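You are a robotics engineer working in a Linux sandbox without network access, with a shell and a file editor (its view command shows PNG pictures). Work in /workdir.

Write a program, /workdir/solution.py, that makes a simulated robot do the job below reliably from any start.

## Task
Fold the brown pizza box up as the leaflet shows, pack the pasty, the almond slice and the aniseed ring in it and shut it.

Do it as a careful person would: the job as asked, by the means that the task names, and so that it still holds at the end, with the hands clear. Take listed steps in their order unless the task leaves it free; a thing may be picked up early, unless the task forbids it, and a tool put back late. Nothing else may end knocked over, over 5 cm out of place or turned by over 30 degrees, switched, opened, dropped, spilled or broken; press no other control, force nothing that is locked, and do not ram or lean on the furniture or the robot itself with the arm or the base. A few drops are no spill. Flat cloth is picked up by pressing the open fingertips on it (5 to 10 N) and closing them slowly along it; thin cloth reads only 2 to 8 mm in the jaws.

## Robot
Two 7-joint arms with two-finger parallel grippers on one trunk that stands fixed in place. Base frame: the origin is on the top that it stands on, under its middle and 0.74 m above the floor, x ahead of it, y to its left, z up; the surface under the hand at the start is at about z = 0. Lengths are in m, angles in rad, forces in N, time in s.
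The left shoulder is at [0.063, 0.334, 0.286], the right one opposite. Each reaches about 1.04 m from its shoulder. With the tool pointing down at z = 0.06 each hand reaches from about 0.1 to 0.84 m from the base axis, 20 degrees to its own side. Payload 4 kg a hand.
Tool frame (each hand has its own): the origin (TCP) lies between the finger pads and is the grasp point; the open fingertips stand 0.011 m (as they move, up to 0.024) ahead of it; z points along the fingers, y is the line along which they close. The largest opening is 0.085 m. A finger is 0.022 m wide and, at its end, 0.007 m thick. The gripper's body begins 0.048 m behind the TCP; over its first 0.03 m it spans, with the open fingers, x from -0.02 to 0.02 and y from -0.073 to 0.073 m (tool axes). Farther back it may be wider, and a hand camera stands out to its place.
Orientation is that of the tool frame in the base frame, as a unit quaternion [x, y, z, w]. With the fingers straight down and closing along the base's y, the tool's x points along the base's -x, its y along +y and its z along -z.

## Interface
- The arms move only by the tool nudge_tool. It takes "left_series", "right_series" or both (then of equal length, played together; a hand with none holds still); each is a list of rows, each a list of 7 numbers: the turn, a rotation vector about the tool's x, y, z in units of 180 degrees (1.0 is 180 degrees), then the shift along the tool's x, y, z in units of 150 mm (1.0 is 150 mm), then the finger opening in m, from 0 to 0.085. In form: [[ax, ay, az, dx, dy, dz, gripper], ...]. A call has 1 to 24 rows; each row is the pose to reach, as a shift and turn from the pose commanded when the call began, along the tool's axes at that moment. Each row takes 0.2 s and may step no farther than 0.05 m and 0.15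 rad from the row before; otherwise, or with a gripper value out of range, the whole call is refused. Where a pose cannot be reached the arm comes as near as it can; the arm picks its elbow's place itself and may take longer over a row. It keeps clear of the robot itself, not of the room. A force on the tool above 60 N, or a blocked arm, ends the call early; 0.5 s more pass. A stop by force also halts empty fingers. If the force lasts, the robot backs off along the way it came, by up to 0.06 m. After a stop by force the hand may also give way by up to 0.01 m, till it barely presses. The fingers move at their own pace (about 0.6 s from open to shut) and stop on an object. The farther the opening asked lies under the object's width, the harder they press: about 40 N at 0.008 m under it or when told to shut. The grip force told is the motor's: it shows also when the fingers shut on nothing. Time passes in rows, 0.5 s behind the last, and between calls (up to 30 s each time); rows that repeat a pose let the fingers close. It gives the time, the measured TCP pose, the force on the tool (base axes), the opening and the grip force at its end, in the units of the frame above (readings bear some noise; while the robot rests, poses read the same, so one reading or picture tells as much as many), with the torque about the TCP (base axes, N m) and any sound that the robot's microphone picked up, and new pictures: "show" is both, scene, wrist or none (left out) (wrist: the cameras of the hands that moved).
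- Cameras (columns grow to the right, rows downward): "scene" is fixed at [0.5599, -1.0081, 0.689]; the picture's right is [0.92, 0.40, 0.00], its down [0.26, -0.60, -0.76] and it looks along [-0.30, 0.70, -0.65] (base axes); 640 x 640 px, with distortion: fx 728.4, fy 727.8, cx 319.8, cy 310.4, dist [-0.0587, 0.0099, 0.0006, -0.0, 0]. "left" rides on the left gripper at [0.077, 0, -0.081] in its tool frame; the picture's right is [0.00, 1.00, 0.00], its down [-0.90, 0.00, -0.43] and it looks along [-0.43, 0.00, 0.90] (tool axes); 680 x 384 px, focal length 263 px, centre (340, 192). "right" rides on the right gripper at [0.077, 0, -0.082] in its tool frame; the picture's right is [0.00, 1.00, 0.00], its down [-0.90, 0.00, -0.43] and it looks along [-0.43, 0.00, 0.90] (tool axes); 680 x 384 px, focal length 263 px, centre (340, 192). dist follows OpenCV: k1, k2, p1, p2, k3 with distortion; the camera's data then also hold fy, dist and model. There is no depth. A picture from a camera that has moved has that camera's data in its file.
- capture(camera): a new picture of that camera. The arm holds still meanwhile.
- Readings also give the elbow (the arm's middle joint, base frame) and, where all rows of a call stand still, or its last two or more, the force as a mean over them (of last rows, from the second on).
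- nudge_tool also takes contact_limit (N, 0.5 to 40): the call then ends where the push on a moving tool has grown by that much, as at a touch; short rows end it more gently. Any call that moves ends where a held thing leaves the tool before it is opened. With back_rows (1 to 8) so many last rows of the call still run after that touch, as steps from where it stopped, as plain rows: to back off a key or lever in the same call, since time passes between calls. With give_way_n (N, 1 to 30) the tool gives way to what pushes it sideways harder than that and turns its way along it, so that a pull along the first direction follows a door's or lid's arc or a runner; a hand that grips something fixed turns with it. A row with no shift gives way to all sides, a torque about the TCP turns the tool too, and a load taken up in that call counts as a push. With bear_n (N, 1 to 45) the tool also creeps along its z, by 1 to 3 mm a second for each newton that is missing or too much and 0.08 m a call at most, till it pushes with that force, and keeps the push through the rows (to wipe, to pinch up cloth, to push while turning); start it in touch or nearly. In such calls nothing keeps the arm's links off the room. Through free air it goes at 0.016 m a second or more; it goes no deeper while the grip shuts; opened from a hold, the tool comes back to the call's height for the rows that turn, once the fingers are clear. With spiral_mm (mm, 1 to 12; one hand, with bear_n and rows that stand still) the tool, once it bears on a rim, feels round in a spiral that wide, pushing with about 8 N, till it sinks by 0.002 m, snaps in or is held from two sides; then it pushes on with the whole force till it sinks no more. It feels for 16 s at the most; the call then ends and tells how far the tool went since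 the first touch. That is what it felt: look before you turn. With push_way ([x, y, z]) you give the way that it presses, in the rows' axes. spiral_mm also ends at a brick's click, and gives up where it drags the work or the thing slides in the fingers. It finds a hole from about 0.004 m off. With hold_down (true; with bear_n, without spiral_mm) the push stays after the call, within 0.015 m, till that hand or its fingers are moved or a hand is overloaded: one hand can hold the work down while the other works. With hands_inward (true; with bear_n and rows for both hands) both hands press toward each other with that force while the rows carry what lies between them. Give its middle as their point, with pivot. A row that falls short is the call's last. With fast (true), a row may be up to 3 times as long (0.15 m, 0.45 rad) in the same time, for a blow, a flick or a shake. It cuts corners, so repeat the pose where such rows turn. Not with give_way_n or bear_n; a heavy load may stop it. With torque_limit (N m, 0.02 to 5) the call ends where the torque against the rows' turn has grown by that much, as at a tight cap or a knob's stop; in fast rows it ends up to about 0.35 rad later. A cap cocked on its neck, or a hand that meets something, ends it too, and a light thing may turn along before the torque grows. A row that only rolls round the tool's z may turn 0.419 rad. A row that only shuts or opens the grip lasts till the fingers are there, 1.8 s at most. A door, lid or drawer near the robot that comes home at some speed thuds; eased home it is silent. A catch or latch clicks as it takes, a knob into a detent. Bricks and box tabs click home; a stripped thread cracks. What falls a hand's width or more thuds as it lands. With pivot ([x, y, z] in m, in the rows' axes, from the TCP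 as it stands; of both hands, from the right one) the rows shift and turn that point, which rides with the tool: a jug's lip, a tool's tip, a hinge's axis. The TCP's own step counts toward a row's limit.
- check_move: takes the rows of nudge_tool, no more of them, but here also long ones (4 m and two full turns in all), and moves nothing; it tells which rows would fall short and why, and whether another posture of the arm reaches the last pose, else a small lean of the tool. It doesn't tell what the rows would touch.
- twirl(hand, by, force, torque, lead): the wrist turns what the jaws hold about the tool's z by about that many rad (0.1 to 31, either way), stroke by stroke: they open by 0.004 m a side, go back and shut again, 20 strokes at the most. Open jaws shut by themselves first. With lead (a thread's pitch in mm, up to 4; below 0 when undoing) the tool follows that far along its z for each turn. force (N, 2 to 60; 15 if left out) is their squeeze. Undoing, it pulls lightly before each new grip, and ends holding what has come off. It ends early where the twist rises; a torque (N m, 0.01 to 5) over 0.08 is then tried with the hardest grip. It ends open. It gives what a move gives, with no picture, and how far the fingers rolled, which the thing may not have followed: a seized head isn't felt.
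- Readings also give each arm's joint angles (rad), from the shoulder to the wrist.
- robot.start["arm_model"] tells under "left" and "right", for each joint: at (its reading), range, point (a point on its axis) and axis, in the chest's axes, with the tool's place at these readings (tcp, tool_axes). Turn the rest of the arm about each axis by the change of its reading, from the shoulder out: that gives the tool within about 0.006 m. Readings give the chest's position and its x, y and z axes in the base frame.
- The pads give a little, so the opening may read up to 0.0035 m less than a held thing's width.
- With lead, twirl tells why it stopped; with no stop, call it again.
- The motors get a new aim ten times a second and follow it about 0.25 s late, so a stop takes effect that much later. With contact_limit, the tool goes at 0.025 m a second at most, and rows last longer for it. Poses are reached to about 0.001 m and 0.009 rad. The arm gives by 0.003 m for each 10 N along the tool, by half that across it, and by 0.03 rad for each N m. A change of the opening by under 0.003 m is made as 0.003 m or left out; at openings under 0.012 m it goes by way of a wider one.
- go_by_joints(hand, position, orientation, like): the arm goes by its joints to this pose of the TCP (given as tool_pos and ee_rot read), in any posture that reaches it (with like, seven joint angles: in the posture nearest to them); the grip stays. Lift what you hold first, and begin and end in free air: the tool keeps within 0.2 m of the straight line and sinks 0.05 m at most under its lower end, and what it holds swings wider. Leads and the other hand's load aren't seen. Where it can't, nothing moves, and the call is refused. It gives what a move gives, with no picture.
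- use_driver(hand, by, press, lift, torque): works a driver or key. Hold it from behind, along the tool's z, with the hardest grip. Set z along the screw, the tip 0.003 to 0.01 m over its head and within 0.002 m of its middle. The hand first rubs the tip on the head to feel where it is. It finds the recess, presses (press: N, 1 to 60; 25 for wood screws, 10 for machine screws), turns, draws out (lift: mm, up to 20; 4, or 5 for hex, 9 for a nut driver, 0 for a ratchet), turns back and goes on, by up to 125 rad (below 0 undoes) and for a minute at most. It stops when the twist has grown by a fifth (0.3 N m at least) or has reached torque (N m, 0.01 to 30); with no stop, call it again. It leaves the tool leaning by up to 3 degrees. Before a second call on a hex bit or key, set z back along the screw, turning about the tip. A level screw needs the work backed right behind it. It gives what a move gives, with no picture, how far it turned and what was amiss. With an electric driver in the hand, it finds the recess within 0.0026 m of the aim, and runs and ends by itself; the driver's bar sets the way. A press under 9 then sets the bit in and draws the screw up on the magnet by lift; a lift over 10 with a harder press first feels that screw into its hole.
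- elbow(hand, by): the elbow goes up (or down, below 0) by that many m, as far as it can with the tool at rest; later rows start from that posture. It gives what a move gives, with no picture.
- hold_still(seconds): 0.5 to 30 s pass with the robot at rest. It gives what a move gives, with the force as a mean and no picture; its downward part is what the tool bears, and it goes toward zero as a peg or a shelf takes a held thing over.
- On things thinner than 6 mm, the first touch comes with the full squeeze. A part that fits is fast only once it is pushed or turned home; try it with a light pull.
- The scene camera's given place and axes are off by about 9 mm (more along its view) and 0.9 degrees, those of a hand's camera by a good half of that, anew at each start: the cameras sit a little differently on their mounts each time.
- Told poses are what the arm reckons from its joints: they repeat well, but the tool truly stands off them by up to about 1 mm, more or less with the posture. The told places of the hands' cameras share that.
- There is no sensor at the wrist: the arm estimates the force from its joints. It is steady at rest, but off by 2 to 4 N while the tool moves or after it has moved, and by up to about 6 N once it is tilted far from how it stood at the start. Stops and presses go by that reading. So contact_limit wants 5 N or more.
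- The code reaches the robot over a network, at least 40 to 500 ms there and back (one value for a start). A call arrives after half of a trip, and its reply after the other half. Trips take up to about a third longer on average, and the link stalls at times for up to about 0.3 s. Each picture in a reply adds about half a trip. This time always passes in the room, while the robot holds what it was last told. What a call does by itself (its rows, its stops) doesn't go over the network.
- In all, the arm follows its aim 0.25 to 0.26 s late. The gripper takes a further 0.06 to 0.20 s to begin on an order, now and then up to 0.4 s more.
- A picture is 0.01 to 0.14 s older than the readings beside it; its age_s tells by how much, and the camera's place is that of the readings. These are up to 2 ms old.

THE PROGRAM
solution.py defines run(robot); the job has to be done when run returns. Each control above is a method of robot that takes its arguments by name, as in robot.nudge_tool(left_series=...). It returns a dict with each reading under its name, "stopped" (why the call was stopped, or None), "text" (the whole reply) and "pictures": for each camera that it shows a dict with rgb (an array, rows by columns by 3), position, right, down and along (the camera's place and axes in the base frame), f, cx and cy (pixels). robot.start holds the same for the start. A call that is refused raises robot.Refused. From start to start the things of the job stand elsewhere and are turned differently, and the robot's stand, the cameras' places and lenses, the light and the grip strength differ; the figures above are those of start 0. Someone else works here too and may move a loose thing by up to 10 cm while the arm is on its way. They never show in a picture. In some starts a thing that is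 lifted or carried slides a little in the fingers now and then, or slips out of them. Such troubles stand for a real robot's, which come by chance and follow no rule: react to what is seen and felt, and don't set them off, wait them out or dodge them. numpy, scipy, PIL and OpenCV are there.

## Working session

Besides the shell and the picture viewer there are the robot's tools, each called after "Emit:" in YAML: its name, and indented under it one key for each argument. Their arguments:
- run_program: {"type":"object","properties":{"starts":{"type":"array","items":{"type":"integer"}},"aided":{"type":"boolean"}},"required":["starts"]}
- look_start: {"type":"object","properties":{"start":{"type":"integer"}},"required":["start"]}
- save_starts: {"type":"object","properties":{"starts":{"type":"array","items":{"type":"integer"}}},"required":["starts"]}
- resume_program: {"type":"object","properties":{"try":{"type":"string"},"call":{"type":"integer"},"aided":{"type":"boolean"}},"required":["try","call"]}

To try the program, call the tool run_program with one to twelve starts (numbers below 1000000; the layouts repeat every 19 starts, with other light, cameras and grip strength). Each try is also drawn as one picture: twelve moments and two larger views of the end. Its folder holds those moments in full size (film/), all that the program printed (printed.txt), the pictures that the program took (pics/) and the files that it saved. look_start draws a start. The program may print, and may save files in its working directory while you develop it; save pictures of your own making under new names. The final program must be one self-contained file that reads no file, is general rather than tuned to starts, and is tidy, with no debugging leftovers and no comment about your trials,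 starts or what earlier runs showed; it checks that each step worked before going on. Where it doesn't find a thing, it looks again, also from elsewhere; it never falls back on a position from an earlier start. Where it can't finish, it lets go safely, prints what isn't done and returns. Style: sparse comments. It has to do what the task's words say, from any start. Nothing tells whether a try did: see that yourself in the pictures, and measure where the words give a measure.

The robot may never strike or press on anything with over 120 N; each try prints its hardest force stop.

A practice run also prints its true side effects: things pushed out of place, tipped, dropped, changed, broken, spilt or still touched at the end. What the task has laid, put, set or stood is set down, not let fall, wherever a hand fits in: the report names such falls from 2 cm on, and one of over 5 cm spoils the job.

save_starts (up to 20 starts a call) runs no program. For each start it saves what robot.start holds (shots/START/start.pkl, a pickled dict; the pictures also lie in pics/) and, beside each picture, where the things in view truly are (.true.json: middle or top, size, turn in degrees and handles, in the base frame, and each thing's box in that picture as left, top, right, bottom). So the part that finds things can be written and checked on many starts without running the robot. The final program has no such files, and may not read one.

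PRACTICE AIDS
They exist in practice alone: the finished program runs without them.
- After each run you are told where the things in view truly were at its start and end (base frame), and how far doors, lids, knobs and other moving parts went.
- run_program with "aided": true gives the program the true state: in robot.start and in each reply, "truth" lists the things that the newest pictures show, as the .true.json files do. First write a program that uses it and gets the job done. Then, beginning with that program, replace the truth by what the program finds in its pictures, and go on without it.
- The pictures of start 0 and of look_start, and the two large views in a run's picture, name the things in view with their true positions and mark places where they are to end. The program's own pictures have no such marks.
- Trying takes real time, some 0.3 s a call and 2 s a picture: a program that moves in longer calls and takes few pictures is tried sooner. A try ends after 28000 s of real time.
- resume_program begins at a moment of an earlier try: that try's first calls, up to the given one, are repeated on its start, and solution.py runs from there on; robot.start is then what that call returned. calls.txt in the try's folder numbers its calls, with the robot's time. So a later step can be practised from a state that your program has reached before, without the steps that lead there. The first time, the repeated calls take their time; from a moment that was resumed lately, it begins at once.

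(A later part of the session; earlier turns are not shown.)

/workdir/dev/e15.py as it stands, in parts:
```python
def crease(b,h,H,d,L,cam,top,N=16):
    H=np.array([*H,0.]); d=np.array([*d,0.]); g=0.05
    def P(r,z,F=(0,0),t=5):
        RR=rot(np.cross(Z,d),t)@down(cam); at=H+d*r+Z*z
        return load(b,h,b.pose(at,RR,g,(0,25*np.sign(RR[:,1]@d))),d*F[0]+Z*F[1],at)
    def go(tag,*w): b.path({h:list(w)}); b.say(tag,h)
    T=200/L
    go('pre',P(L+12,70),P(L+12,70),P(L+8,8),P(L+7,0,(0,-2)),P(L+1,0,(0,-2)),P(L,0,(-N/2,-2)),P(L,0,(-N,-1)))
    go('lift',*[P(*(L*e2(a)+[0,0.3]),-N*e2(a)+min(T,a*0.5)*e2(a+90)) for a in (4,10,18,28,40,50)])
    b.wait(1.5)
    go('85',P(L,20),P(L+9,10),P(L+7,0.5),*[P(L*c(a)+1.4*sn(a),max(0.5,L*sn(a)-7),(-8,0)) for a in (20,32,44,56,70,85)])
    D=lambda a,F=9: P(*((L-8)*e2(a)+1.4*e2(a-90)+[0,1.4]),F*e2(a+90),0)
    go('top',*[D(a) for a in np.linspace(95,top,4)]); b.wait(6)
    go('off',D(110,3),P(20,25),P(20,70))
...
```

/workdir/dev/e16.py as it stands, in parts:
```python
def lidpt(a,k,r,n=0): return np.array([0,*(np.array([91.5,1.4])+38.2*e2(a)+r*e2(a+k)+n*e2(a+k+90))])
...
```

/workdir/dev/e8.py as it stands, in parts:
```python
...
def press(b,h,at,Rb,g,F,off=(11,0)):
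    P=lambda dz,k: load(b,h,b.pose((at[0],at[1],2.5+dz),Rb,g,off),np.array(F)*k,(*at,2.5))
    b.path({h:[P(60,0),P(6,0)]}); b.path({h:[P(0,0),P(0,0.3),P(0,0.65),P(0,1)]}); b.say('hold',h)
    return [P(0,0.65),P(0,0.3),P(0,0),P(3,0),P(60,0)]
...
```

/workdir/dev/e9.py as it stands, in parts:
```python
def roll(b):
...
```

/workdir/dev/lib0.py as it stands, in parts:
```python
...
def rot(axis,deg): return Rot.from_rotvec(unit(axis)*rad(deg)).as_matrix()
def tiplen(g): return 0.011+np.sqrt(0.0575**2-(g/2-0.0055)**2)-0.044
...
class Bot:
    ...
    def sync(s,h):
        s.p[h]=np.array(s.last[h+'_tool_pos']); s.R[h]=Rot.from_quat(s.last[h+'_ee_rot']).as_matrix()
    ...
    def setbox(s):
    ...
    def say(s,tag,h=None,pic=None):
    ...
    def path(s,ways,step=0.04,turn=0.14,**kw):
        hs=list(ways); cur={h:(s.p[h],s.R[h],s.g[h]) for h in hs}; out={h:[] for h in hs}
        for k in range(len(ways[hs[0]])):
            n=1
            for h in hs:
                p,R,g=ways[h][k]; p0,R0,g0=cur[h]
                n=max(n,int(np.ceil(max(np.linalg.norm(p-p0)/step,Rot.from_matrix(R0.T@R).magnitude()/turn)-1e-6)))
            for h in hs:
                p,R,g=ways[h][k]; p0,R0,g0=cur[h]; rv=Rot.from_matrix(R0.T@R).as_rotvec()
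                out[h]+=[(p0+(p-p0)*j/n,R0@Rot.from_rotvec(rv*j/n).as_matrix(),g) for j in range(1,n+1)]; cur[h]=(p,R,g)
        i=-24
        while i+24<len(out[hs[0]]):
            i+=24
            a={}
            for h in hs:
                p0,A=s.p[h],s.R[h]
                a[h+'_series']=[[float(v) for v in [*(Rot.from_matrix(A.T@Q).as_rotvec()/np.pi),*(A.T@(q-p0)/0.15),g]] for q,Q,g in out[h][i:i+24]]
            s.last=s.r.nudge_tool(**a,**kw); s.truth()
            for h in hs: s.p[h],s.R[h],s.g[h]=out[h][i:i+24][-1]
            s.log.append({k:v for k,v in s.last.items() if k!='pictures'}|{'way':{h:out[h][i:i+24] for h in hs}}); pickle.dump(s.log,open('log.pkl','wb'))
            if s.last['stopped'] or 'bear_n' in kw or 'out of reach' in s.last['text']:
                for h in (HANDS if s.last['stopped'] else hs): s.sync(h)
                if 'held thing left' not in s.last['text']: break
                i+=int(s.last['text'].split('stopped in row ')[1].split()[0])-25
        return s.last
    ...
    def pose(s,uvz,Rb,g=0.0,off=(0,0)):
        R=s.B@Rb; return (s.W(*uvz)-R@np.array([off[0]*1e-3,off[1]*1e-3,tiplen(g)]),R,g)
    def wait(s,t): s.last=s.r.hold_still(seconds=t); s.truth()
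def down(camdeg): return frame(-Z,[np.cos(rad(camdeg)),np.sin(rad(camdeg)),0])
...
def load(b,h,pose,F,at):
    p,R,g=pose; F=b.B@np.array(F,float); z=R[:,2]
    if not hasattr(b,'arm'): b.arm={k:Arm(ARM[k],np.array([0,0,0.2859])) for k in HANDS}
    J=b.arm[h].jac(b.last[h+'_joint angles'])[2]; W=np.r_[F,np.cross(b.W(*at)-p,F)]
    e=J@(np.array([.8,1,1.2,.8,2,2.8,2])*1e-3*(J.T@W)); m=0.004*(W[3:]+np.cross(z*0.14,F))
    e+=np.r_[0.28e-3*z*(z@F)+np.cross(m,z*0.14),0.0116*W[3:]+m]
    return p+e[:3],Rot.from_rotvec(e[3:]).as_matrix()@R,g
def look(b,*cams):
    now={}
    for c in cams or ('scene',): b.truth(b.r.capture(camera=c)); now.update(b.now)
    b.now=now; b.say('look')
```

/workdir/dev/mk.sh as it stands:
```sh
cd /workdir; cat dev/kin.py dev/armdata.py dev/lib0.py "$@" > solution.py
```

Emit:
resume_program:
  try: "023_start1"
  call: 128
  aided: true

```text
start 1: the program ran to its end; ended at 329 s after 46 calls; force stops 7, the hardest at 86 N; side effects: bake box is still touched; bake box lid is still touched; bake box flap is still touched; bake box inner is still touched; bake box right dust is still touched; bake box right side is still touched; picture: runs/026_start1/film.png
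truly, at the start (base frame, m): brown pizza box middle [0.345, -0.419, 0.002], turned 17.0 degrees; pasty middle [0.609, -0.513, 0.023], turned 137.0 degrees; brown pizza box inside top [0.344, -0.417, 0.003], turned 17.0 degrees; almond slice middle [0.553, -0.574, 0.023], turned 137.0 degrees; aniseed ring middle [0.495, -0.637, 0.022], turned 137.0 degrees; brown pizza box inner wall middle [0.391, -0.567, 0.002], turned to 0.0 degrees (shut 90.0, open 0.0); baking board middle [0.553, -0.574, 0.006], turned 137.0 degrees; brown pizza box wall top middle [0.384, -0.546, 0.002], turned to 0.0 degrees (shut 90.0, open 0.0); brown pizza box right front ear middle [0.478, -0.494, 0.002], turned to 0.0 degrees (shut 90.0, open 0.0); brown pizza box front wall middle [0.377, -0.525, 0.002], turned to -0.0 degrees (shut 90.0, open 0.0); brown pizza box lid flap middle [0.251, -0.116, 0.002], turned to 0.0 degrees (shut 90.0, open 0.0); brown pizza box right lid wing middle [0.372, -0.181, 0.002], turned to 0.0 degrees (shut 90.0, open 0.0); brown pizza box leaflet middle [0.563, -0.186, 0.133], turned -50.0 degrees; brown pizza box left front ear middle [0.277, -0.557, 0.002], turned to 0.0 degrees (shut 90.0, open 0.0); brown pizza box right side middle [0.446, -0.387, 0.002], turned to 0.0 degrees (shut 90.0, open 0.0); brown pizza box lid middle [0.28, -0.212, 0.002], turned to 0.0 degrees (shut 90.0, open 0.0)
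truly, at the end (base frame, m): brown pizza box middle [0.369, -0.488, 0.006], turned -102.0 degrees; pasty middle [0.606, -0.525, 0.023], turned 139.0 degrees; almond slice middle [0.551, -0.588, 0.023], turned 139.0 degrees; aniseed ring middle [0.495, -0.652, 0.022], turned 139.0 degrees; brown pizza box lid flap middle [0.363, -0.487, 0.146], turned to -51.2 degrees (shut 90.0, open 0.0); brown pizza box inner wall middle [0.285, -0.47, 0.021], turned to 92.3 degrees (shut 90.0, open 0.0); brown pizza box wall top middle [0.281, -0.469, 0.04], turned to 86.6 degrees (shut 90.0, open 0.0); brown pizza box front wall middle [0.278, -0.468, 0.021], turned to 89.2 degrees (shut 90.0, open 0.0); brown pizza box right front ear middle [0.268, -0.531, 0.021], turned to 89.4 degrees (shut 90.0, open 0.0); brown pizza box right side middle [0.349, -0.573, 0.025], turned to 88.5 degrees (shut 90.0, open 0.0); brown pizza box lid middle [0.428, -0.501, 0.076], turned to 122.7 degrees (shut 90.0, open 0.0); brown pizza box right lid wing middle [0.41, -0.567, 0.076], turned to 172.0 degrees (shut 90.0, open 0.0); brown pizza box left side middle [0.387, -0.404, 0.025], turned to 90.6 degrees (shut 90.0, open 0.0); brown pizza box right back ear middle [0.437, -0.57, 0.029], turned to 97.6 degrees (shut 90.0, open 0.0); brown pizza box left lid wing middle [0.434, -0.421, 0.067], turned to 100.5 degrees (shut 90.0, open 0.0); brown pizza box back wall middle [0.476, -0.512, 0.016], turned to 15.4 degrees (shut 90.0, open 0.0)
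truly, parts that move: brown pizza box inner wall turns from 90 (shut) to 0 (open) degrees: 0 at the start, 0 to 92.3 on the way, 92.3 at the end; brown pizza box wall top turns from 90 (shut) to 0 (open) degrees: 0 at the start, 0 to 93.8 on the way, 86.6 at the end; brown pizza box right front ear turns from 90 (shut) to 0 (open) degrees: 0 at the start, 0 to 89.4 on the way, 89.4 at the end; brown pizza box front wall turns from 90 (shut) to 0 (open) degrees: -0 at the start, -0 to 90.2 on the way, 89.2 at the end; brown pizza box lid flap turns from 90 (shut) to 0 (open) degrees: 0 at the start, -78 to 172 on the way, -51.2 at the end; brown pizza box right lid wing turns from 90 (shut) to 0 (open) degrees: 0 at the start, 0 to 172 on the way, 172 at the end; brown pizza box left front ear turns from 90 (shut) to 0 (open) degrees: 0 at the start, 0 to 0 on the way, 0 at the end; brown pizza box right side turns from 90 (shut) to 0 (open) degrees: 0 at the start, 0 to 90.6 on the way, 88.5 at the end
4 N stopped in row 4 (left hand): the force on the tool passed its limit at 74 N (the readings are from after the stop); the commanded pose is now the measured one
313s 82: bw=17 lid=118 flap=-46 box[ 27.5 -15.4   5. ] y-103.0 t2 | l tip[ 27.7 -26.2 140.9] F[2.1 1.1 1.7] g4.4 stops so far: 7, the hardest at 78 N stopped in row 3 (left hand): the force on the tool passed its limit at 78 N (the readings are from after the stop); the commanded pose is now the measured one
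313s look:  box[ 27.5 -15.4   5. ] y-103.0 t2 stops so far: 7, the hardest at 78 N stopped in row 3 (left hand): the force on the tool passed its limit at 78 N (the readings are from after the stop); the commanded pose is now the measured one
314s 90: lbe=167 bw=13 lid=123 rw=166 box[ 27.1 -20.8   5. ] y-103.0 t2 | l tip[ 26.5 -32.3 137.5] F[2.7 0.4 2.3] g4.4 stops so far: 8, the hardest at 86 N stopped in row 3 (left hand): the force on the tool passed its limit at 86 N (the readings are from after the stop); the commanded pose is now the measured one
314s look: rw=164 box[ 27.1 -20.8   5. ] y-103.0 t2 stops so far: 8, the hardest at 86 N stopped in row 3 (left hand): the force on the tool passed its limit at 86 N (the readings are from after the stop); the commanded pose is now the measured one
316s 10N: bw=12 lid=125 rw=167 box[ 27.7 -22.7   5. ] y-103.0 t2 | l tip[ 26.8 -33.6 136.1] F[1.1 0.4 1. ] g4.4 stops so far: 9, the hardest at 86 N stopped in row 3 (left hand): the force on the tool passed its limit at 70 N (the readings are from after the stop); the commanded pose is now the measured one
325s held:  box[ 27.7 -22.7   5. ] y-103.0 t2 | l tip[ 27.1 -33.7 136.5] F[0.7 1.2 1.7] g4.4 stops so far: 9, the hardest at 86 N
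326s up:  box[ 27.7 -25.9   5. ] y-104.0 t2 | l tip[ 27.  -36.6 136. ] F[2.2 0.8 3. ] g4.4 stops so far: 10, the hardest at 86 N stopped in row 4 (left hand): the force on the tool passed its limit at 80 N (the readings are from after the stop); the commanded pose is now the measured one
326s look:  box[ 27.7 -25.9   5. ] y-104.0 t2 stops so far: 10, the hardest at 86 N stopped in row 4 (left hand): the force on the tool passed its limit at 80 N (the readings are from after the stop); the commanded pose is now the measured one
328s off: bw=15 lid=123 flap=-51 rw=172 box[ 21.7 -23.6   5. ] y-102.0 t3 | l tip[ 16.4 -35.5 134.9] F[17.6 -2.   6.2] g4.4 stops so far: 10, the hardest at 86 N
328s look:  box[ 21.7 -23.6   6. ] y-102.0 t3 stops so far: 10, the hardest at 86 N
```

```bash
cd /workdir; grep -v "look:  box" runs/026_start1/printed.txt | head -22 | cut -c1-210
```

```text
246s look: wt=94 fw=89 rbe=87 lbe=85 rs=91 ls=91 flap=102 rw=82 lw=78 box[ 0.3 -0.3  2. ] y17.0 t0
251s top: rw=160 box[ 0.3 -0.3  2. ] y17.0 t0 | l tip[ 37.9 261.5   9. ] F[ 2.3 -2.6  5.3] g50.4
259s off: rw=96 box[ 0.3 -0.3  2. ] y17.0 t0 | l tip[ 76.8 261.7  69.6] F[-0.1  1.2 -1. ] g50.1
262s top: lw=162 box[ 0.3 -0.3  2. ] y17.0 t0 | l tip[-36.9 262.9   8.3] F[-2. -0.  6.] g50.4
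270s off: lw=98 box[ 0.3 -0.3  2. ] y17.0 t0 | l tip[-77.2 262.5  70.1] F[ 0.2 -0.5 -1.4] g50.1
278s hold:  box[0.1 0.4 2. ] y17.0 t0 | r tip[ -0.  -36.9   9. ] F[-0.1 -0.4 20. ] g60.8
282s pre:  box[0.1 0.4 2. ] y17.0 t0 | l tip[  0.  278.3   2.7] F[0.4 5.3 1.2] g50.8
284s lift: bw=12 lid=30 box[-0.2 -0.6  2. ] y17.0 t0 | l tip[ -0.  232.  126.9] F[-0.5  3.7  0.1] g50.4
286s off: bw=0 lid=7 box[-0.2 -0.6  2. ] y17.0 t0 | l tip[ -0.4 305.3  27.7] F[-0.6  1.  -0.6] g50.1
290s eng0: bw=3 lid=14 flap=36 box[-8.3 14.3 14. ] y8.0 t7 | l tip[ 36.4 310.9  80.9] F[ 2.9 -1.6  0.9] g25.6 stops so far: 1 stopped in row 13 (left hand): the arm was blocked; the commanded pose is now the me
293s eng: wt=90 bw=6 flap=43 box[-1.9 -6.3 25. ] y-2.0 t15 | l tip[ 76.1 280.1  98.7] F[ 4.3 -5.9 -0.2] g27.9 stops so far: 2 stopped in row 8 (left hand): the arm was blocked; the commanded pose is now the mea
296s 50: wt=88 lbe=165 lid=133 flap=-77 rw=102 lw=105 box[ -9.4 -45.8  24. ] y-22.0 t15 | l tip[-29.6 -22.2 149.1] F[ -5.9 -13.9  24.4] g28.3 stops so far: 2
301s look: rs=89 box[ -7.6 -43.2  24. ] y-23.0 t15 stops so far: 2
303s back: lbe=98 bw=0 lid=67 flap=-1 rw=96 lw=98 box[ -7.1 -38.1  36. ] y-20.0 t24 | l tip[ 59.2 162.2 193. ] F[-0.3 -1.2 -0.7] g22.4 stops so far: 3 stopped in row 6 (left hand): the arm was blocked; the comm
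303s look: rbe=98 box[ -6.2 -38.4  36. ] y-21.0 t24 stops so far: 3 stopped in row 6 (left hand): the arm was blocked; the commanded pose is now the measured one
305s look: bw=7 lid=57 flap=2 box[ -0.1 -31.9  24. ] y-18.0 t15 stops so far: 4, the hardest at 61 N stopped in row 4 (right hand): the force on the tool passed its limit at 61 N (the readings are from after th
309s 65: wt=87 lbe=164 bw=17 lid=117 flap=-50 rw=163 lw=102 box[31.6  4.7 17. ] y-98.0 t7 | l tip[ 23.9   2.1 155.7] F[12.2  3.8  6.2] g5.6 stops so far: 5, the hardest at 66 N stopped in row 13 (left hand): th
309s look: iw=92 bw=20 lid=115 rw=168 box[32.6  5.  17. ] y-99.0 t8 stops so far: 5, the hardest at 66 N stopped in row 13 (left hand): the force on the tool passed its limit at 66 N (the readings are from afte
310s 76: flap=-47 rw=158 box[28.9 -6.6  8. ] y-102.0 t4 | l tip[ 26.  -17.3 147.6] F[ 2.4  1.2 -0.7] g4.4 stops so far: 6, the hardest at 74 N stopped in row 4 (left hand): the force on the tool passed its limi
310s look: rw=161 box[28.6 -5.7  8. ] y-102.0 t4 stops so far: 6, the hardest at 74 N stopped in row 4 (left hand): the force on the tool passed its limit at 74 N (the readings are from after the stop); the com
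313s 82: bw=17 lid=118 flap=-46 box[ 27.5 -15.4   5. ] y-103.0 t2 | l tip[ 27.7 -26.2 140.9] F[2.1 1.1 1.7] g4.4 stops so far: 7, the hardest at 78 N stopped in row 3 (left hand): the force on the tool passed i
314s 90: lbe=167 bw=13 lid=123 rw=166 box[ 27.1 -20.8   5. ] y-103.0 t2 | l tip[ 26.5 -32.3 137.5] F[2.7 0.4 2.3] g4.4 stops so far: 8, the hardest at 86 N stopped in row 3 (left hand): the force on the tool pa
```

```bash
cd /workdir; grep " 28[5-7]" runs/026_start1/calls.txt; python3 - <<'E'
s=open('dev/lib0.py').read()
s=s.replace("                if 'held thing left' not in s.last['text']: break","                if s.last['stopped'] and 'held thing left' not in s.last['text'] and 'contact_limit' not in kw: s.say('STOP',hs); raise SystemError\n                if 'held thing left' not in s.last['text']: break")
open('dev/lib0.py','w').write(s)
E
cat > dev/e18.py <<'E'
def run(robot):
    b=Bot(robot); look(b); b.setbox(); RH=rot(X,38)@down(-90)
    def go(tag,*w): b.path({'left':list(w)}); b.say(tag,'left')
    b.go('left',b.p['left']+Z*0.06)
    RC=rot(X,-35)@down(90)
    C=lambda a,k,F=0: load(b,'left',b.pose(lidpt(a,k,150,-1.4),RC,0,(-11,0)),(0,0,-F),lidpt(a,k,150))
    E=lambda a,dv=0,dz=0: b.pose(lidpt(a,0,173,-1.4)+RC[:,2]*23+Y*dv+Z*dz,RC,0,(-11,0))
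    L=lambda v,z: b.pose((0,v,z),RC,0,(11,0))
    go('eng0',L(350,90),L(350,90),L(335,2),L(305,2),E(10),E(20))
    go('eng',E(30),E(42),E(55),C(55,12),C(65,20),C(75,25),C(85,30),C(88,36)); look(b)
    go('50',C(88,42),C(88,48)); go('55',C(88,55)); b.wait(4); look(b)
    go('back',C(80,40),C(65,32),C(46,26)); look(b)
    b.path({'right':[(b.p['right']+Z*0.02,b.R['right'],0.06)]}); b.sync('right'); look(b); b.setbox()
    b.path({'right':[b.pose((0,-45,80),RH,0.06),b.pose((0,-110,70),RH,0.06),b.pose((0,-110,15),RH,0.06,(11,0)),b.pose((0,-94,28),RH,0.06,(-11,0))]}); look(b,'scene'); b.setbox()
    go('55',C(65,32),C(80,42),C(88,55)); look(b)
    go('65',C(88,65)); look(b)
    C2=lambda a,k,F=0: load(b,'left',b.pose(lidpt(a,k,128,-1.4),RC,0,(11,0)),(0,0,-F),lidpt(a,k,128))
    go('76',C2(89,70),C2(89,76)); look(b,'scene','left')
    go('82',C2(89,82)); look(b)
    go('90',C2(90,90,2)); look(b,'scene')
    go('10N',C2(90,90,10)); b.wait(8); b.say('held','left')
    go('up',C2(90,90),C2(90,85),C2(90,80)); look(b,'scene')
    go('off',b.pose((0,-40,130),RC,0)); look(b,'scene','left')
E
sh dev/mk.sh dev/e3.py dev/e8.py dev/e10.py dev/e12.py dev/e15.py dev/e16.py dev/e18.py
```

```text
146 286.3 s nudge_tool
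147 286.5 s capture
```

Emit:
resume_program:
  try: "026_start1"
  call: 147
  aided: true

```text
start 1: the program ran to its end; ended at 334 s after 33 calls; force stops 0; side effects: bake box lid is still touched; picture: runs/027_start1/film.png
truly, at the start (base frame, m): brown pizza box middle [0.345, -0.419, 0.002], turned 17.0 degrees; pasty middle [0.609, -0.513, 0.023], turned 137.0 degrees; brown pizza box inside top [0.344, -0.417, 0.003], turned 17.0 degrees; almond slice middle [0.553, -0.574, 0.023], turned 137.0 degrees; aniseed ring middle [0.495, -0.637, 0.022], turned 137.0 degrees; brown pizza box inner wall middle [0.391, -0.567, 0.002], turned to 0.0 degrees (shut 90.0, open 0.0); baking board middle [0.553, -0.574, 0.006], turned 137.0 degrees; brown pizza box wall top middle [0.384, -0.546, 0.002], turned to 0.0 degrees (shut 90.0, open 0.0); brown pizza box right front ear middle [0.478, -0.494, 0.002], turned to 0.0 degrees (shut 90.0, open 0.0); brown pizza box front wall middle [0.377, -0.525, 0.002], turned to -0.0 degrees (shut 90.0, open 0.0); brown pizza box lid flap middle [0.251, -0.116, 0.002], turned to 0.0 degrees (shut 90.0, open 0.0); brown pizza box right lid wing middle [0.372, -0.181, 0.002], turned to 0.0 degrees (shut 90.0, open 0.0); brown pizza box leaflet middle [0.563, -0.186, 0.133], turned -50.0 degrees; brown pizza box left front ear middle [0.277, -0.557, 0.002], turned to 0.0 degrees (shut 90.0, open 0.0); brown pizza box right side middle [0.446, -0.387, 0.002], turned to 0.0 degrees (shut 90.0, open 0.0); brown pizza box lid middle [0.28, -0.212, 0.002], turned to 0.0 degrees (shut 90.0, open 0.0)
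truly, at the end (base frame, m): brown pizza box middle [0.347, -0.43, 0.002], turned 17.0 degrees; pasty middle [0.609, -0.513, 0.023], turned 137.0 degrees; almond slice middle [0.553, -0.574, 0.023], turned 137.0 degrees; aniseed ring middle [0.495, -0.637, 0.022], turned 137.0 degrees; brown pizza box wall top middle [0.372, -0.515, 0.039], turned to 93.6 degrees (shut 90.0, open 0.0); brown pizza box front wall middle [0.373, -0.518, 0.021], turned to 89.2 degrees (shut 90.0, open 0.0); brown pizza box lid flap middle [0.362, -0.481, 0.119], turned to 99.9 degrees (shut 90.0, open 0.0); brown pizza box lid middle [0.34, -0.405, 0.086], turned to 68.3 degrees (shut 90.0, open 0.0); brown pizza box right lid wing middle [0.42, -0.392, 0.075], turned to 95.4 degrees (shut 90.0, open 0.0); brown pizza box left lid wing middle [0.266, -0.438, 0.075], turned to 97.9 degrees (shut 90.0, open 0.0); brown pizza box left side middle [0.264, -0.455, 0.021], turned to 90.6 degrees (shut 90.0, open 0.0); brown pizza box right side middle [0.43, -0.406, 0.021], turned to 90.5 degrees (shut 90.0, open 0.0); brown pizza box back wall middle [0.32, -0.339, 0.02], turned to 79.1 degrees (shut 90.0, open 0.0); baking board middle [0.553, -0.574, 0.006], turned 137.0 degrees; brown pizza box right back ear middle [0.384, -0.327, 0.02], turned to 88.8 degrees (shut 90.0, open 0.0); brown pizza box left back ear middle [0.26, -0.364, 0.02], turned to 88.8 degrees (shut 90.0, open 0.0)
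truly, parts that move: brown pizza box inner wall turns from 90 (shut) to 0 (open) degrees: 0 at the start, 0 to 0 on the way, 0 at the end; brown pizza box wall top turns from 90 (shut) to 0 (open) degrees: 0 at the start, 0 to 93.8 on the way, 93.6 at the end; brown pizza box right front ear turns from 90 (shut) to 0 (open) degrees: 0 at the start, 0 to 0 on the way, 0 at the end; brown pizza box front wall turns from 90 (shut) to 0 (open) degrees: -0 at the start, -0 to 89.2 on the way, 89.2 at the end; brown pizza box lid flap turns from 90 (shut) to 0 (open) degrees: 0 at the start, 0 to 101.9 on the way, 99.9 at the end; brown pizza box right lid wing turns from 90 (shut) to 0 (open) degrees: 0 at the start, 0 to 161.5 on the way, 95.4 at the end; brown pizza box left front ear turns from 90 (shut) to 0 (open) degrees: 0 at the start, 0 to 0 on the way, 0 at the end; brown pizza box right side turns from 90 (shut) to 0 (open) degrees: 0 at the start, 0 to 90.6 on the way, 90.5 at the end
286s look: wt=94 fw=89 rbe=87 lbe=85 rs=90 ls=91 lid=7 flap=102 rw=96 lw=98 box[-0.1 -0.4  2. ] y17.0 t0 taken
293s eng0: bw=5 lid=18 box[-0.1 -0.4  2. ] y17.0 t0 | l tip[  0.5 286.1  46.8] F[-1.4  0.7 -0.9] g0.0
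297s eng: rbe=90 lbe=90 bw=91 lid=33 box[-0.1 -0.4  2. ] y17.0 t0 | l tip[ -0.1  18.8 157.8] F[-1.1  1.1 -0.8] g0.0
297s look:  box[-0.1 -0.4  2. ] y17.0 t0
298s 50: lid=45 box[-0.1 -0.4  2. ] y17.0 t0 | l tip[  0.4  -5.2 137.7] F[-0.4  2.1  0.1] g0.0
299s 55: lid=50 flap=100 box[-0.1 -0.4  2. ] y17.0 t0 | l tip[ -0.4 -15.7 127.6] F[-0.3  5.8  5.2] g0.0
304s look:  box[-0.1 -0.4  2. ] y17.0 t0
307s back: rbe=87 lbe=87 bw=47 lid=26 box[-0.1 -0.4  2. ] y17.0 t0 | l tip[  0.5 173.8 163.2] F[-1.   0.8  0. ] g0.0
307s look:  box[-0.1 -0.4  2. ] y17.0 t0
308s look:  box[-0.1 -0.4  2. ] y17.0 t0
311s look:  box[-0.  0.  2.] y17.0 t0
314s 55: rbe=90 lbe=90 bw=91 lid=52 box[ 0.7 -1.2  2. ] y17.0 t0 | l tip[  0.3 -17.8 124.8] F[-0.7  0.6 -1. ] g0.0
314s look:  box[ 0.7 -1.2  2. ] y17.0 t0
316s 65: lid=63 box[ 0.7 -1.2  2. ] y17.0 t0 | l tip[  0.3 -32.  102.5] F[-0.5 -0.   0.8] g0.0
316s look:  box[ 0.7 -1.2  2. ] y17.0 t0
317s 76: lid=74 box[ 0.7 -1.2  2. ] y17.0 t0 | l tip[  1.2 -40.5  80.2] F[-0.2  0.4  0.7] g0.0
317s look:  box[ 0.7 -1.2  2. ] y17.0 t0
319s 82: lid=81 box[ 0.7 -1.2  2. ] y17.0 t0 | l tip[  0.9 -43.3  66.1] F[-1.7  1.1 -0.8] g0.0
319s look:  box[ 0.7 -1.2  2. ] y17.0 t0
320s 90: lid=91 box[ 0.7 -1.2  2. ] y17.0 t0 | l tip[  0.9 -45.4  44.5] F[-0.1 -0.4  1.5] g0.0
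320s look:  box[ 0.7 -1.2  2. ] y17.0 t0
321s 10N:  box[ 0.7 -1.2  2. ] y17.0 t0 | l tip[  0.9 -44.5  41.7] F[ 0.6 -1.4  5.7] g0.0
330s held:  box[ 0.7 -1.2  2. ] y17.0 t0 | l tip[  0.9 -44.4  41.7] F[ 0.5 -1.1  5.6] g0.0
332s up: bw=86 lid=85 box[ 0.7 -1.2  2. ] y17.0 t0 | l tip[  0.7 -43.8  68.6] F[-1.2  0.2 -1. ] g0.0
332s look:  box[ 0.7 -1.2  2. ] y17.0 t0
333s off: bw=79 lid=68 box[ 0.7 -1.2  2. ] y17.0 t0 | l tip[  1.  -40.4 129.3] F[-0.7  0.2  0.7] g0.0
333s look:  box[ 0.7 -1.2  2. ] y17.0 t0
```

```bash
cd /workdir
grep -v "look:  box" runs/022_start1/printed.txt | head -12 | cut -c1-170; sed -n 82,100p runs/022_start1/calls.txt | tr '\n' ';'
cat > dev/e19.py <<'E'
RH=rot(X,38)@down(-90); RC=rot(X,-35)@down(90)
def raise_lid(b,end,a0,hold):
    def go(tag,*w): b.path({'left':list(w)}); b.say(tag,'left')
    C=lambda a,k: b.pose(lidpt(a,k,150,-1.4),RC,0,(-11,0))
    E=lambda a,k: b.pose(lidpt(a,k,end,-1.4)+RC[:,2]*23,RC,0,(-11,0))
    L=lambda v,z: b.pose((0,end+v,z),RC,0,(11,0))
    go('eng0',L(177,90),L(177,90),L(162,2),L(132,2),E(3,9),E(8,14))
    go('eng',E(20,16),E(40,18),C(55,20),C(70,25),C(82,30),C(90,33))
    if hold: b.wait(hold)
    go('back',C(75,28),C(55,20),C(35,14)); look(b)
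def run(robot):
    b=Bot(robot); look(b); b.setbox()
    def go(tag,*w): b.path({'left':list(w)}); b.say(tag,'left')
    b.path({'left':[b.pose((0,150,100),rot(X,-20)@down(90),0.05),b.pose((0,320,100),down(180),0.05)]})
    up=press(b,'right',(0,-45),RH,0.06,(0,0,-20)); look(b); b.setbox()
    RR=rot(X,-5)@down(180); off=(0,25*np.sign(RR[1,1]))
    P=lambda at,F=(0,0): load(b,'left',b.pose(at,RR,0.05,off),(0,*F),at)
    go('pre',P((0,346,70)),P((0,342,8)),P((0,340,0),(0,-2)),P((0,333,0),(0,-2)),P((0,332,0),(-7,-1)))
    A=lambda a,k,N=7: P(lidpt(a,k,202,0)-Z*1.4,-N*e2(a+k)+e2(a+k+90))
    go('lift',*[A(a,k) for a,k in ((1,1),(3,3),(6,6),(10,12),(12,20),(13,28))]); look(b)
    go('off',A(10,20),A(5,12),A(1,7),A(1,7,0),P((0,340,30)),P((0,340,90))); look(b,'scene')
    raise_lid(b,202,8,0)
    I=lambda a,k,r,n=1.4,F=0: load(b,'left',b.pose(lidpt(a,k,r,n),RC,0,(11,0)),(0,0,-F),lidpt(a,k,r,n))
    go('over',I(30,10,225),I(45,12,225,20),I(45,12,170,20))
    go('down',*[I(a,a/4,160) for a in (40,30,20,10,4)],I(0,0,160,F=3)); b.wait(4)
    go('up',*[I(a,a/4,160) for a in (4,10,20,30)]); look(b)
    b.path({'right':up+[b.pose((0,60,110),RH,0.06),b.pose((0,190,90),RH,0.06)]}); look(b); b.setbox()
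    up=press(b,'right',(0,195),RH,0.06,(0,0,-42)); look(b,'scene','left')
    print(b.now['lid'],b.now['right lid wing'],b.now['lid flap'])
E
sh dev/mk.sh dev/e3.py dev/e8.py dev/e10.py dev/e12.py dev/e15.py dev/e16.py dev/e19.py
```

```text
138s look: iw=85 wt=94 fw=89 rbe=-32 lbe=-38 rs=91 ls=91 box[0.4 0.1 2. ] y17.0 t0 taken
147s hold:  box[-0.5  0.4  2. ] y17.0 t0 | r tip[  0.6 -19.6   5.3] F[ 0.2  0.5 15. ] g50.4
157s ear150: rbe=150 box[-0.4  0.1  2. ] y17.0 t0 | l tip[59.3 69.9 12.2] F[-1.1  0.5 -1. ] g0.0
169s ear150: rbe=87 lbe=146 box[-0.4  0.1  2. ] y17.0 t0 | l tip[-61.1  69.3  14.1] F[1.1 0.1 0.5] g0.0
180s hold: lbe=85 box[-0.4  0.1  2. ] y17.0 t0 | r tip[  0.8 204.1   8.4] F[ 0.3  2.7 39.9] g62.8
183s pre:  box[-0.3  0.2  2. ] y17.0 t0 | l tip[ 85.3 270.    2.9] F[13.7  2.   3.5] g51.6
185s lift: rw=36 box[ 0.6 -0.1  2. ] y18.0 t0 | l tip[ 76.6 270.7  20. ] F[16.3  0.3  0.8] g52.0
189s 85: rw=77 box[ 0.6 -0.1  2. ] y18.0 t0 | l tip[ 61.  269.6  24.9] F[8.2 1.5 2.3] g50.8
191s top: rw=137 box[ 0.6 -0.1  2. ] y18.0 t0 | l tip[ 38.8 269.3  15.6] F[ 2.  -0.7  8.6] g50.4
199s off: rw=82 box[ 0.6 -0.1  2. ] y18.0 t0 | l tip[ 77.7 270.6  71.4] F[ 0.3  1.  -1.1] g50.1
203s pre:  box[ 0.1 -0.1  2. ] y18.0 t0 | l tip[-84.6 270.5   3.1] F[-12.5   0.5   3.4] g51.6
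204s lift: lw=33 box[-1.2 -0.7  2. ] y17.0 t0 | l tip[-75.1 272.2  18.9] F[-17.2  -1.4  -0.6] g52.0
82 138.8 s capture;83 140.9 s nudge_tool;84 144.0 s nudge_tool;85 145.6 s nudge_tool;86 147.1 s nudge_tool;87 147.3 s capture;88 152.3 s nudge_tool;89 157.1 s hold_still;90 158.8 s nudge_tool;91 164.1 s nudge_tool;92 168.8 s hold_still;93 170.5 s nudge_tool;94 172.4 s nudge_tool;95 174.6 s nudge_tool;96 176.9 s nudge_tool;97 178.2 s nudge_tool;98 179.7 s nudge_tool;99 180.0 s capture;100 182.6 s nudge_tool;
```

Emit:
resume_program:
  try: "022_start1"
  call: 94
  aided: true

```text
start 1: the program ran to its end; ended at 218 s after 25 calls; force stops 0; side effects: bake box lid is still touched; picture: runs/028_start1/film.png
truly, at the start (base frame, m): brown pizza box middle [0.345, -0.419, 0.002], turned 17.0 degrees; pasty middle [0.609, -0.513, 0.023], turned 137.0 degrees; brown pizza box inside top [0.344, -0.417, 0.003], turned 17.0 degrees; almond slice middle [0.553, -0.574, 0.023], turned 137.0 degrees; aniseed ring middle [0.495, -0.637, 0.022], turned 137.0 degrees; brown pizza box inner wall middle [0.391, -0.567, 0.002], turned to 0.0 degrees (shut 90.0, open 0.0); baking board middle [0.553, -0.574, 0.006], turned 137.0 degrees; brown pizza box wall top middle [0.384, -0.546, 0.002], turned to 0.0 degrees (shut 90.0, open 0.0); brown pizza box right front ear middle [0.478, -0.494, 0.002], turned to 0.0 degrees (shut 90.0, open 0.0); brown pizza box front wall middle [0.377, -0.525, 0.002], turned to -0.0 degrees (shut 90.0, open 0.0); brown pizza box lid flap middle [0.251, -0.116, 0.002], turned to 0.0 degrees (shut 90.0, open 0.0); brown pizza box right lid wing middle [0.372, -0.181, 0.002], turned to 0.0 degrees (shut 90.0,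 open 0.0); brown pizza box leaflet middle [0.563, -0.186, 0.133], turned -50.0 degrees; brown pizza box left front ear middle [0.277, -0.557, 0.002], turned to 0.0 degrees (shut 90.0, open 0.0); brown pizza box right side middle [0.446, -0.387, 0.002], turned to 0.0 degrees (shut 90.0, open 0.0); brown pizza box lid middle [0.28, -0.212, 0.002], turned to 0.0 degrees (shut 90.0, open 0.0)
truly, at the end (base frame, m): brown pizza box middle [0.346, -0.425, 0.006], turned 17.0 degrees; pasty middle [0.609, -0.513, 0.023], turned 137.0 degrees; almond slice middle [0.553, -0.574, 0.023], turned 137.0 degrees; aniseed ring middle [0.495, -0.637, 0.022], turned 137.0 degrees; brown pizza box lid middle [0.281, -0.219, 0.001], turned to 0.7 degrees (shut 90.0, open 0.0); brown pizza box back wall middle [0.313, -0.319, 0.002], turned to 1.6 degrees (shut 90.0, open 0.0); brown pizza box left lid wing middle [0.188, -0.245, 0.002], turned to 0.3 degrees (shut 90.0, open 0.0); brown pizza box right lid wing middle [0.372, -0.187, 0.002], turned to 0.3 degrees (shut 90.0, open 0.0); brown pizza box left back ear middle [0.257, -0.358, 0.02], turned to 85.1 degrees (shut 90.0, open 0.0); brown pizza box right back ear middle [0.38, -0.32, 0.021], turned to 87.2 degrees (shut 90.0, open 0.0); brown pizza box lid flap middle [0.251, -0.122, 0.002], turned to 1.4 degrees (shut 90.0, open 0.0); brown pizza box left side middle [0.263, -0.45, 0.025], turned to 90.7 degrees (shut 90.0, open 0.0); brown pizza box right side middle [0.428, -0.398, 0.025], turned to 90.6 degrees (shut 90.0, open 0.0); brown pizza box inner wall middle [0.371, -0.505, 0.028], turned to 85.1 degrees (shut 90.0, open 0.0); brown pizza box leaflet middle [0.563, -0.186, 0.133], turned -50.0 degrees; brown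 pizza box wall top middle [0.372, -0.508, 0.047], turned to 93.8 degrees (shut 90.0, open 0.0)
truly, parts that move: brown pizza box inner wall turns from 90 (shut) to 0 (open) degrees: 0 at the start, 0 to 85.1 on the way, 85.1 at the end; brown pizza box wall top turns from 90 (shut) to 0 (open) degrees: 0 at the start, 0 to 93.9 on the way, 93.8 at the end; brown pizza box right front ear turns from 90 (shut) to 0 (open) degrees: 0 at the start, 0 to 0 on the way, 0 at the end; brown pizza box front wall turns from 90 (shut) to 0 (open) degrees: -0 at the start, -0 to 89.2 on the way, 89.2 at the end; brown pizza box lid flap turns from 90 (shut) to 0 (open) degrees: 0 at the start, 0 to 2.5 on the way, 1.4 at the end; brown pizza box right lid wing turns from 90 (shut) to 0 (open) degrees: 0 at the start, 0 to 0.3 on the way, 0.3 at the end; brown pizza box left front ear turns from 90 (shut) to 0 (open) degrees: 0 at the start, 0 to 0 on the way, 0 at the end; brown pizza box right side turns from 90 (shut) to 0 (open) degrees: 0 at the start, 0 to 90.7 on the way, 90.6 at the end
172s look: iw=85 wt=94 fw=89 rbe=87 lbe=85 rs=91 ls=91 box[-0.4  0.1  2. ] y17.0 t0
180s hold:  box[-0.4  0.1  2. ] y17.0 t0 | r tip[  0.2 -35.8   9.1] F[ 1.5  2.1 20. ] g60.8
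180s look:  box[-0.4  0.1  2. ] y17.0 t0
182s pre:  box[-0.4  0.1  2. ] y17.0 t0 | l tip[ -0.3 306.8   2.7] F[-1.2  8.2  4.4] g51.2
184s lift: lid=34 flap=2 box[ 0.3 -1.1  1. ] y17.0 t0 | l tip[ -0.5 254.3 141.8] F[0.4 5.8 1.6] g50.4
184s look:  box[ 0.3 -1.1  1. ] y17.0 t0
187s off: lid=8 box[ 0.3 -1.1  2. ] y17.0 t0 | l tip[  0.5 314.6  92.3] F[ 0.   1.1 -0.4] g50.1
187s look:  box[ 0.3 -1.1  2. ] y17.0 t0
192s eng0: lid=19 box[ 0.3 -1.1  2. ] y17.0 t0 | l tip[  0.7 312.4  56.4] F[-0.2 -0.5 -0.8] g0.0
196s eng: lid=108 box[ 0.3 -1.1  2. ] y17.0 t0 | l tip[ -0.1  19.8 159.9] F[-1.   0.8  0.8] g0.0
198s back: lid=51 box[ 0.3 -1.1  2. ] y17.0 t0 | l tip[  0.2 231.2 129.4] F[-1.1  0.7  0.7] g0.0
198s look:  box[ 0.3 -1.1  2. ] y17.0 t0
201s over: bw=5 lid=46 box[ 0.3 -1.1  2. ] y17.0 t0 | l tip[  1.3 185.2 188.3] F[-2.   1.  -0.1] g0.0
203s down: lid=-0 box[ 0.3 -1.1  2. ] y17.0 t0 | l tip[ -0.  281.    8.8] F[-0.7  3.4  5.8] g0.0
210s up: bw=2 lid=5 box[ 0.3 -1.1  2. ] y17.0 t0 | l tip[  0.5 241.3 126. ] F[-2.8 -0.3 -1.2] g0.0
210s look:  box[ 0.3 -1.1  2. ] y17.0 t0
214s look:  box[ 0.3 -1.1  2. ] y17.0 t0
217s hold: lid=1 box[ 0.4 -0.   6. ] y17.0 t2 | r tip[ -0.7 203.9   8.4] F[ 1.5  3.4 40.1] g62.8
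217s look:  box[ 0.4 -0.   6. ] y17.0 t2
{'name': 'brown pizza box lid', 'centre': [0.281, -0.219, 0.001], 'moves': 'turns', 'axis': [0.95, 0.3, 0.0], 'pivot': [0.307, -0.301, 0.001], 'now': 0.7, 'shut_open': [90.0, 0.0]} {'name': 'brown pizza box right lid wing', 'centre': [0.372, -0.187, 0.002], 'handles': [[0.377, -0.178, 0.002]], 'moves': 'turns', 'axis': [0.3, -0.95, 0.0], 'pivot': [0.359, -0.194, 0.001], 'now': 0.3, 'shut_open': [90.0, 0.0]} {'name': 'brown pizza box lid flap', 'centre': [0.251, -0.122, 0.002], 'handles': [[0.249, -0.115, 0.002]], 'moves': 'turns', 'axis': [0.95, 0.3, 0.0], 'pivot': [0.255, -0.136, 0.001], 'now': 1.4, 'shut_open': [90.0, 0.0]}
```

```bash
cd /workdir
tail -3 runs/028_start1/calls.txt
sed -i 's/def crease(b,h,H,d,L,cam,top,N=16)/def crease(b,h,H,d,L,cam,top,N=16,hold=6)/; s/np.linspace(95,top,4)\]); b.wait(6)/np.linspace(95,top,4)]); b.wait(hold)/; s/go(.off.,D(110,3)/go("off",D(min(110,top-10),3)/' dev/e15.py
cat > dev/e20.py <<'E'
def pack(b,name,u,v,cam):
    t=b.T[name]; w=t['size'][1]; p=np.array(t['centre']); R=down(t['yaw']+180)
    def go(tag,*w): b.path({'right':list(w)}); print(tag,name,f"g{b.last['right_finger_gap']*1e3:.1f} f{b.last['right_finger_force']}",b.last['right_ft_force'],b.last['text'].split('\n')[-1][:60] if b.last['stopped'] else '')
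    at=lambda z,g: (np.array([p[0],p[1],z+tiplen(w)]),R,g)
    go('over',at(0.12,0.075),at(0.015,0.075))
    for d in (3,0,-0.7,-1.4,-2.1,-3,-4):
        g=w+d*1e-3; go(d,at(0.015,g+0.005),at(0.015,g))
        if b.last['right_finger_force']>2.5: break
    go('lift',at(0.1,g))
    P=lambda z,gg: b.pose((u,v,z),down(cam),w)[:2]+(gg,)
    go('in',P(100,g),P(7,g)); go('open',P(7,g+0.012),P(100,g+0.012))
def run(robot):
    b=Bot(robot); look(b); b.setbox()
    def go(tag,*w): b.path({'left':list(w)}); b.say(tag,'left')
    go('go',b.pose((60,290,110),down(90),0.05))
    crease(b,'left',(82,270),(1,0),28.5,90,100,hold=0.5); look(b); b.setbox()
    crease(b,'left',(-82,270),(-1,0),28.5,90,100,hold=0.5); look(b); b.setbox()
    crease(b,'left',(0,302.7),(0,1),29,180,164)
    b.path({'right':[(b.p['right']+Z*0.016-b.V*0.009,b.R['right'],0.06),(b.p['right']+Z*0.06-b.V*0.009,b.R['right'],0.06)]}); look(b); b.setbox()
    b.path({'right':[b.pose((0,60,90),RH,0.06)]})
    b.go('right',contact_limit=30,bear_n=1)
    up=press(b,'right',(0,-45),RH,0.06,(0,0,-20)); look(b); b.setbox()
    C=lambda a,k,r=150: b.pose(lidpt(a,k,r,-1.4),RC,0,(-11,0))
    E=lambda a,k: b.pose(lidpt(a,k,173,-1.4)+RC[:,2]*23,RC,0,(-11,0))
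    L=lambda v,z: b.pose((0,v,z),RC,0,(11,0))
    go('eng0',L(350,90),L(350,90),L(335,1),L(305,1),E(3,9),E(8,14))
    go('eng',E(20,16),E(40,18),C(45,28,135),C(45,28,100)); look(b)
    go('eng',C(60,28,103),C(75,30,106),C(90,35,110)); b.wait(6); look(b)
    go('back',C(75,28,110),C(55,20,110),C(45,18,140),C(35,14)); look(b)
    go('away',b.pose((0,300,200),RC,0))
    b.path({'right':up+[b.pose((0,-100,130),down(-90),0.075)]}); look(b); b.setbox()
    pack(b,'pasty',38,-15,-90); pack(b,'almond slice',-38,-35,-90); pack(b,'aniseed ring',-33,35,-90); look(b,'scene','right')
E
sed -i "s/    b.go('right',contact_limit=30,bear_n=1)/    b.sync('right')/" dev/e20.py
sh dev/mk.sh dev/e3.py dev/e8.py dev/e10.py dev/e12.py dev/e15.py dev/e16.py dev/e19.py dev/e20.py
```

```text
117 217.1 s nudge_tool
118 217.3 s capture
119 217.7 s capture
```

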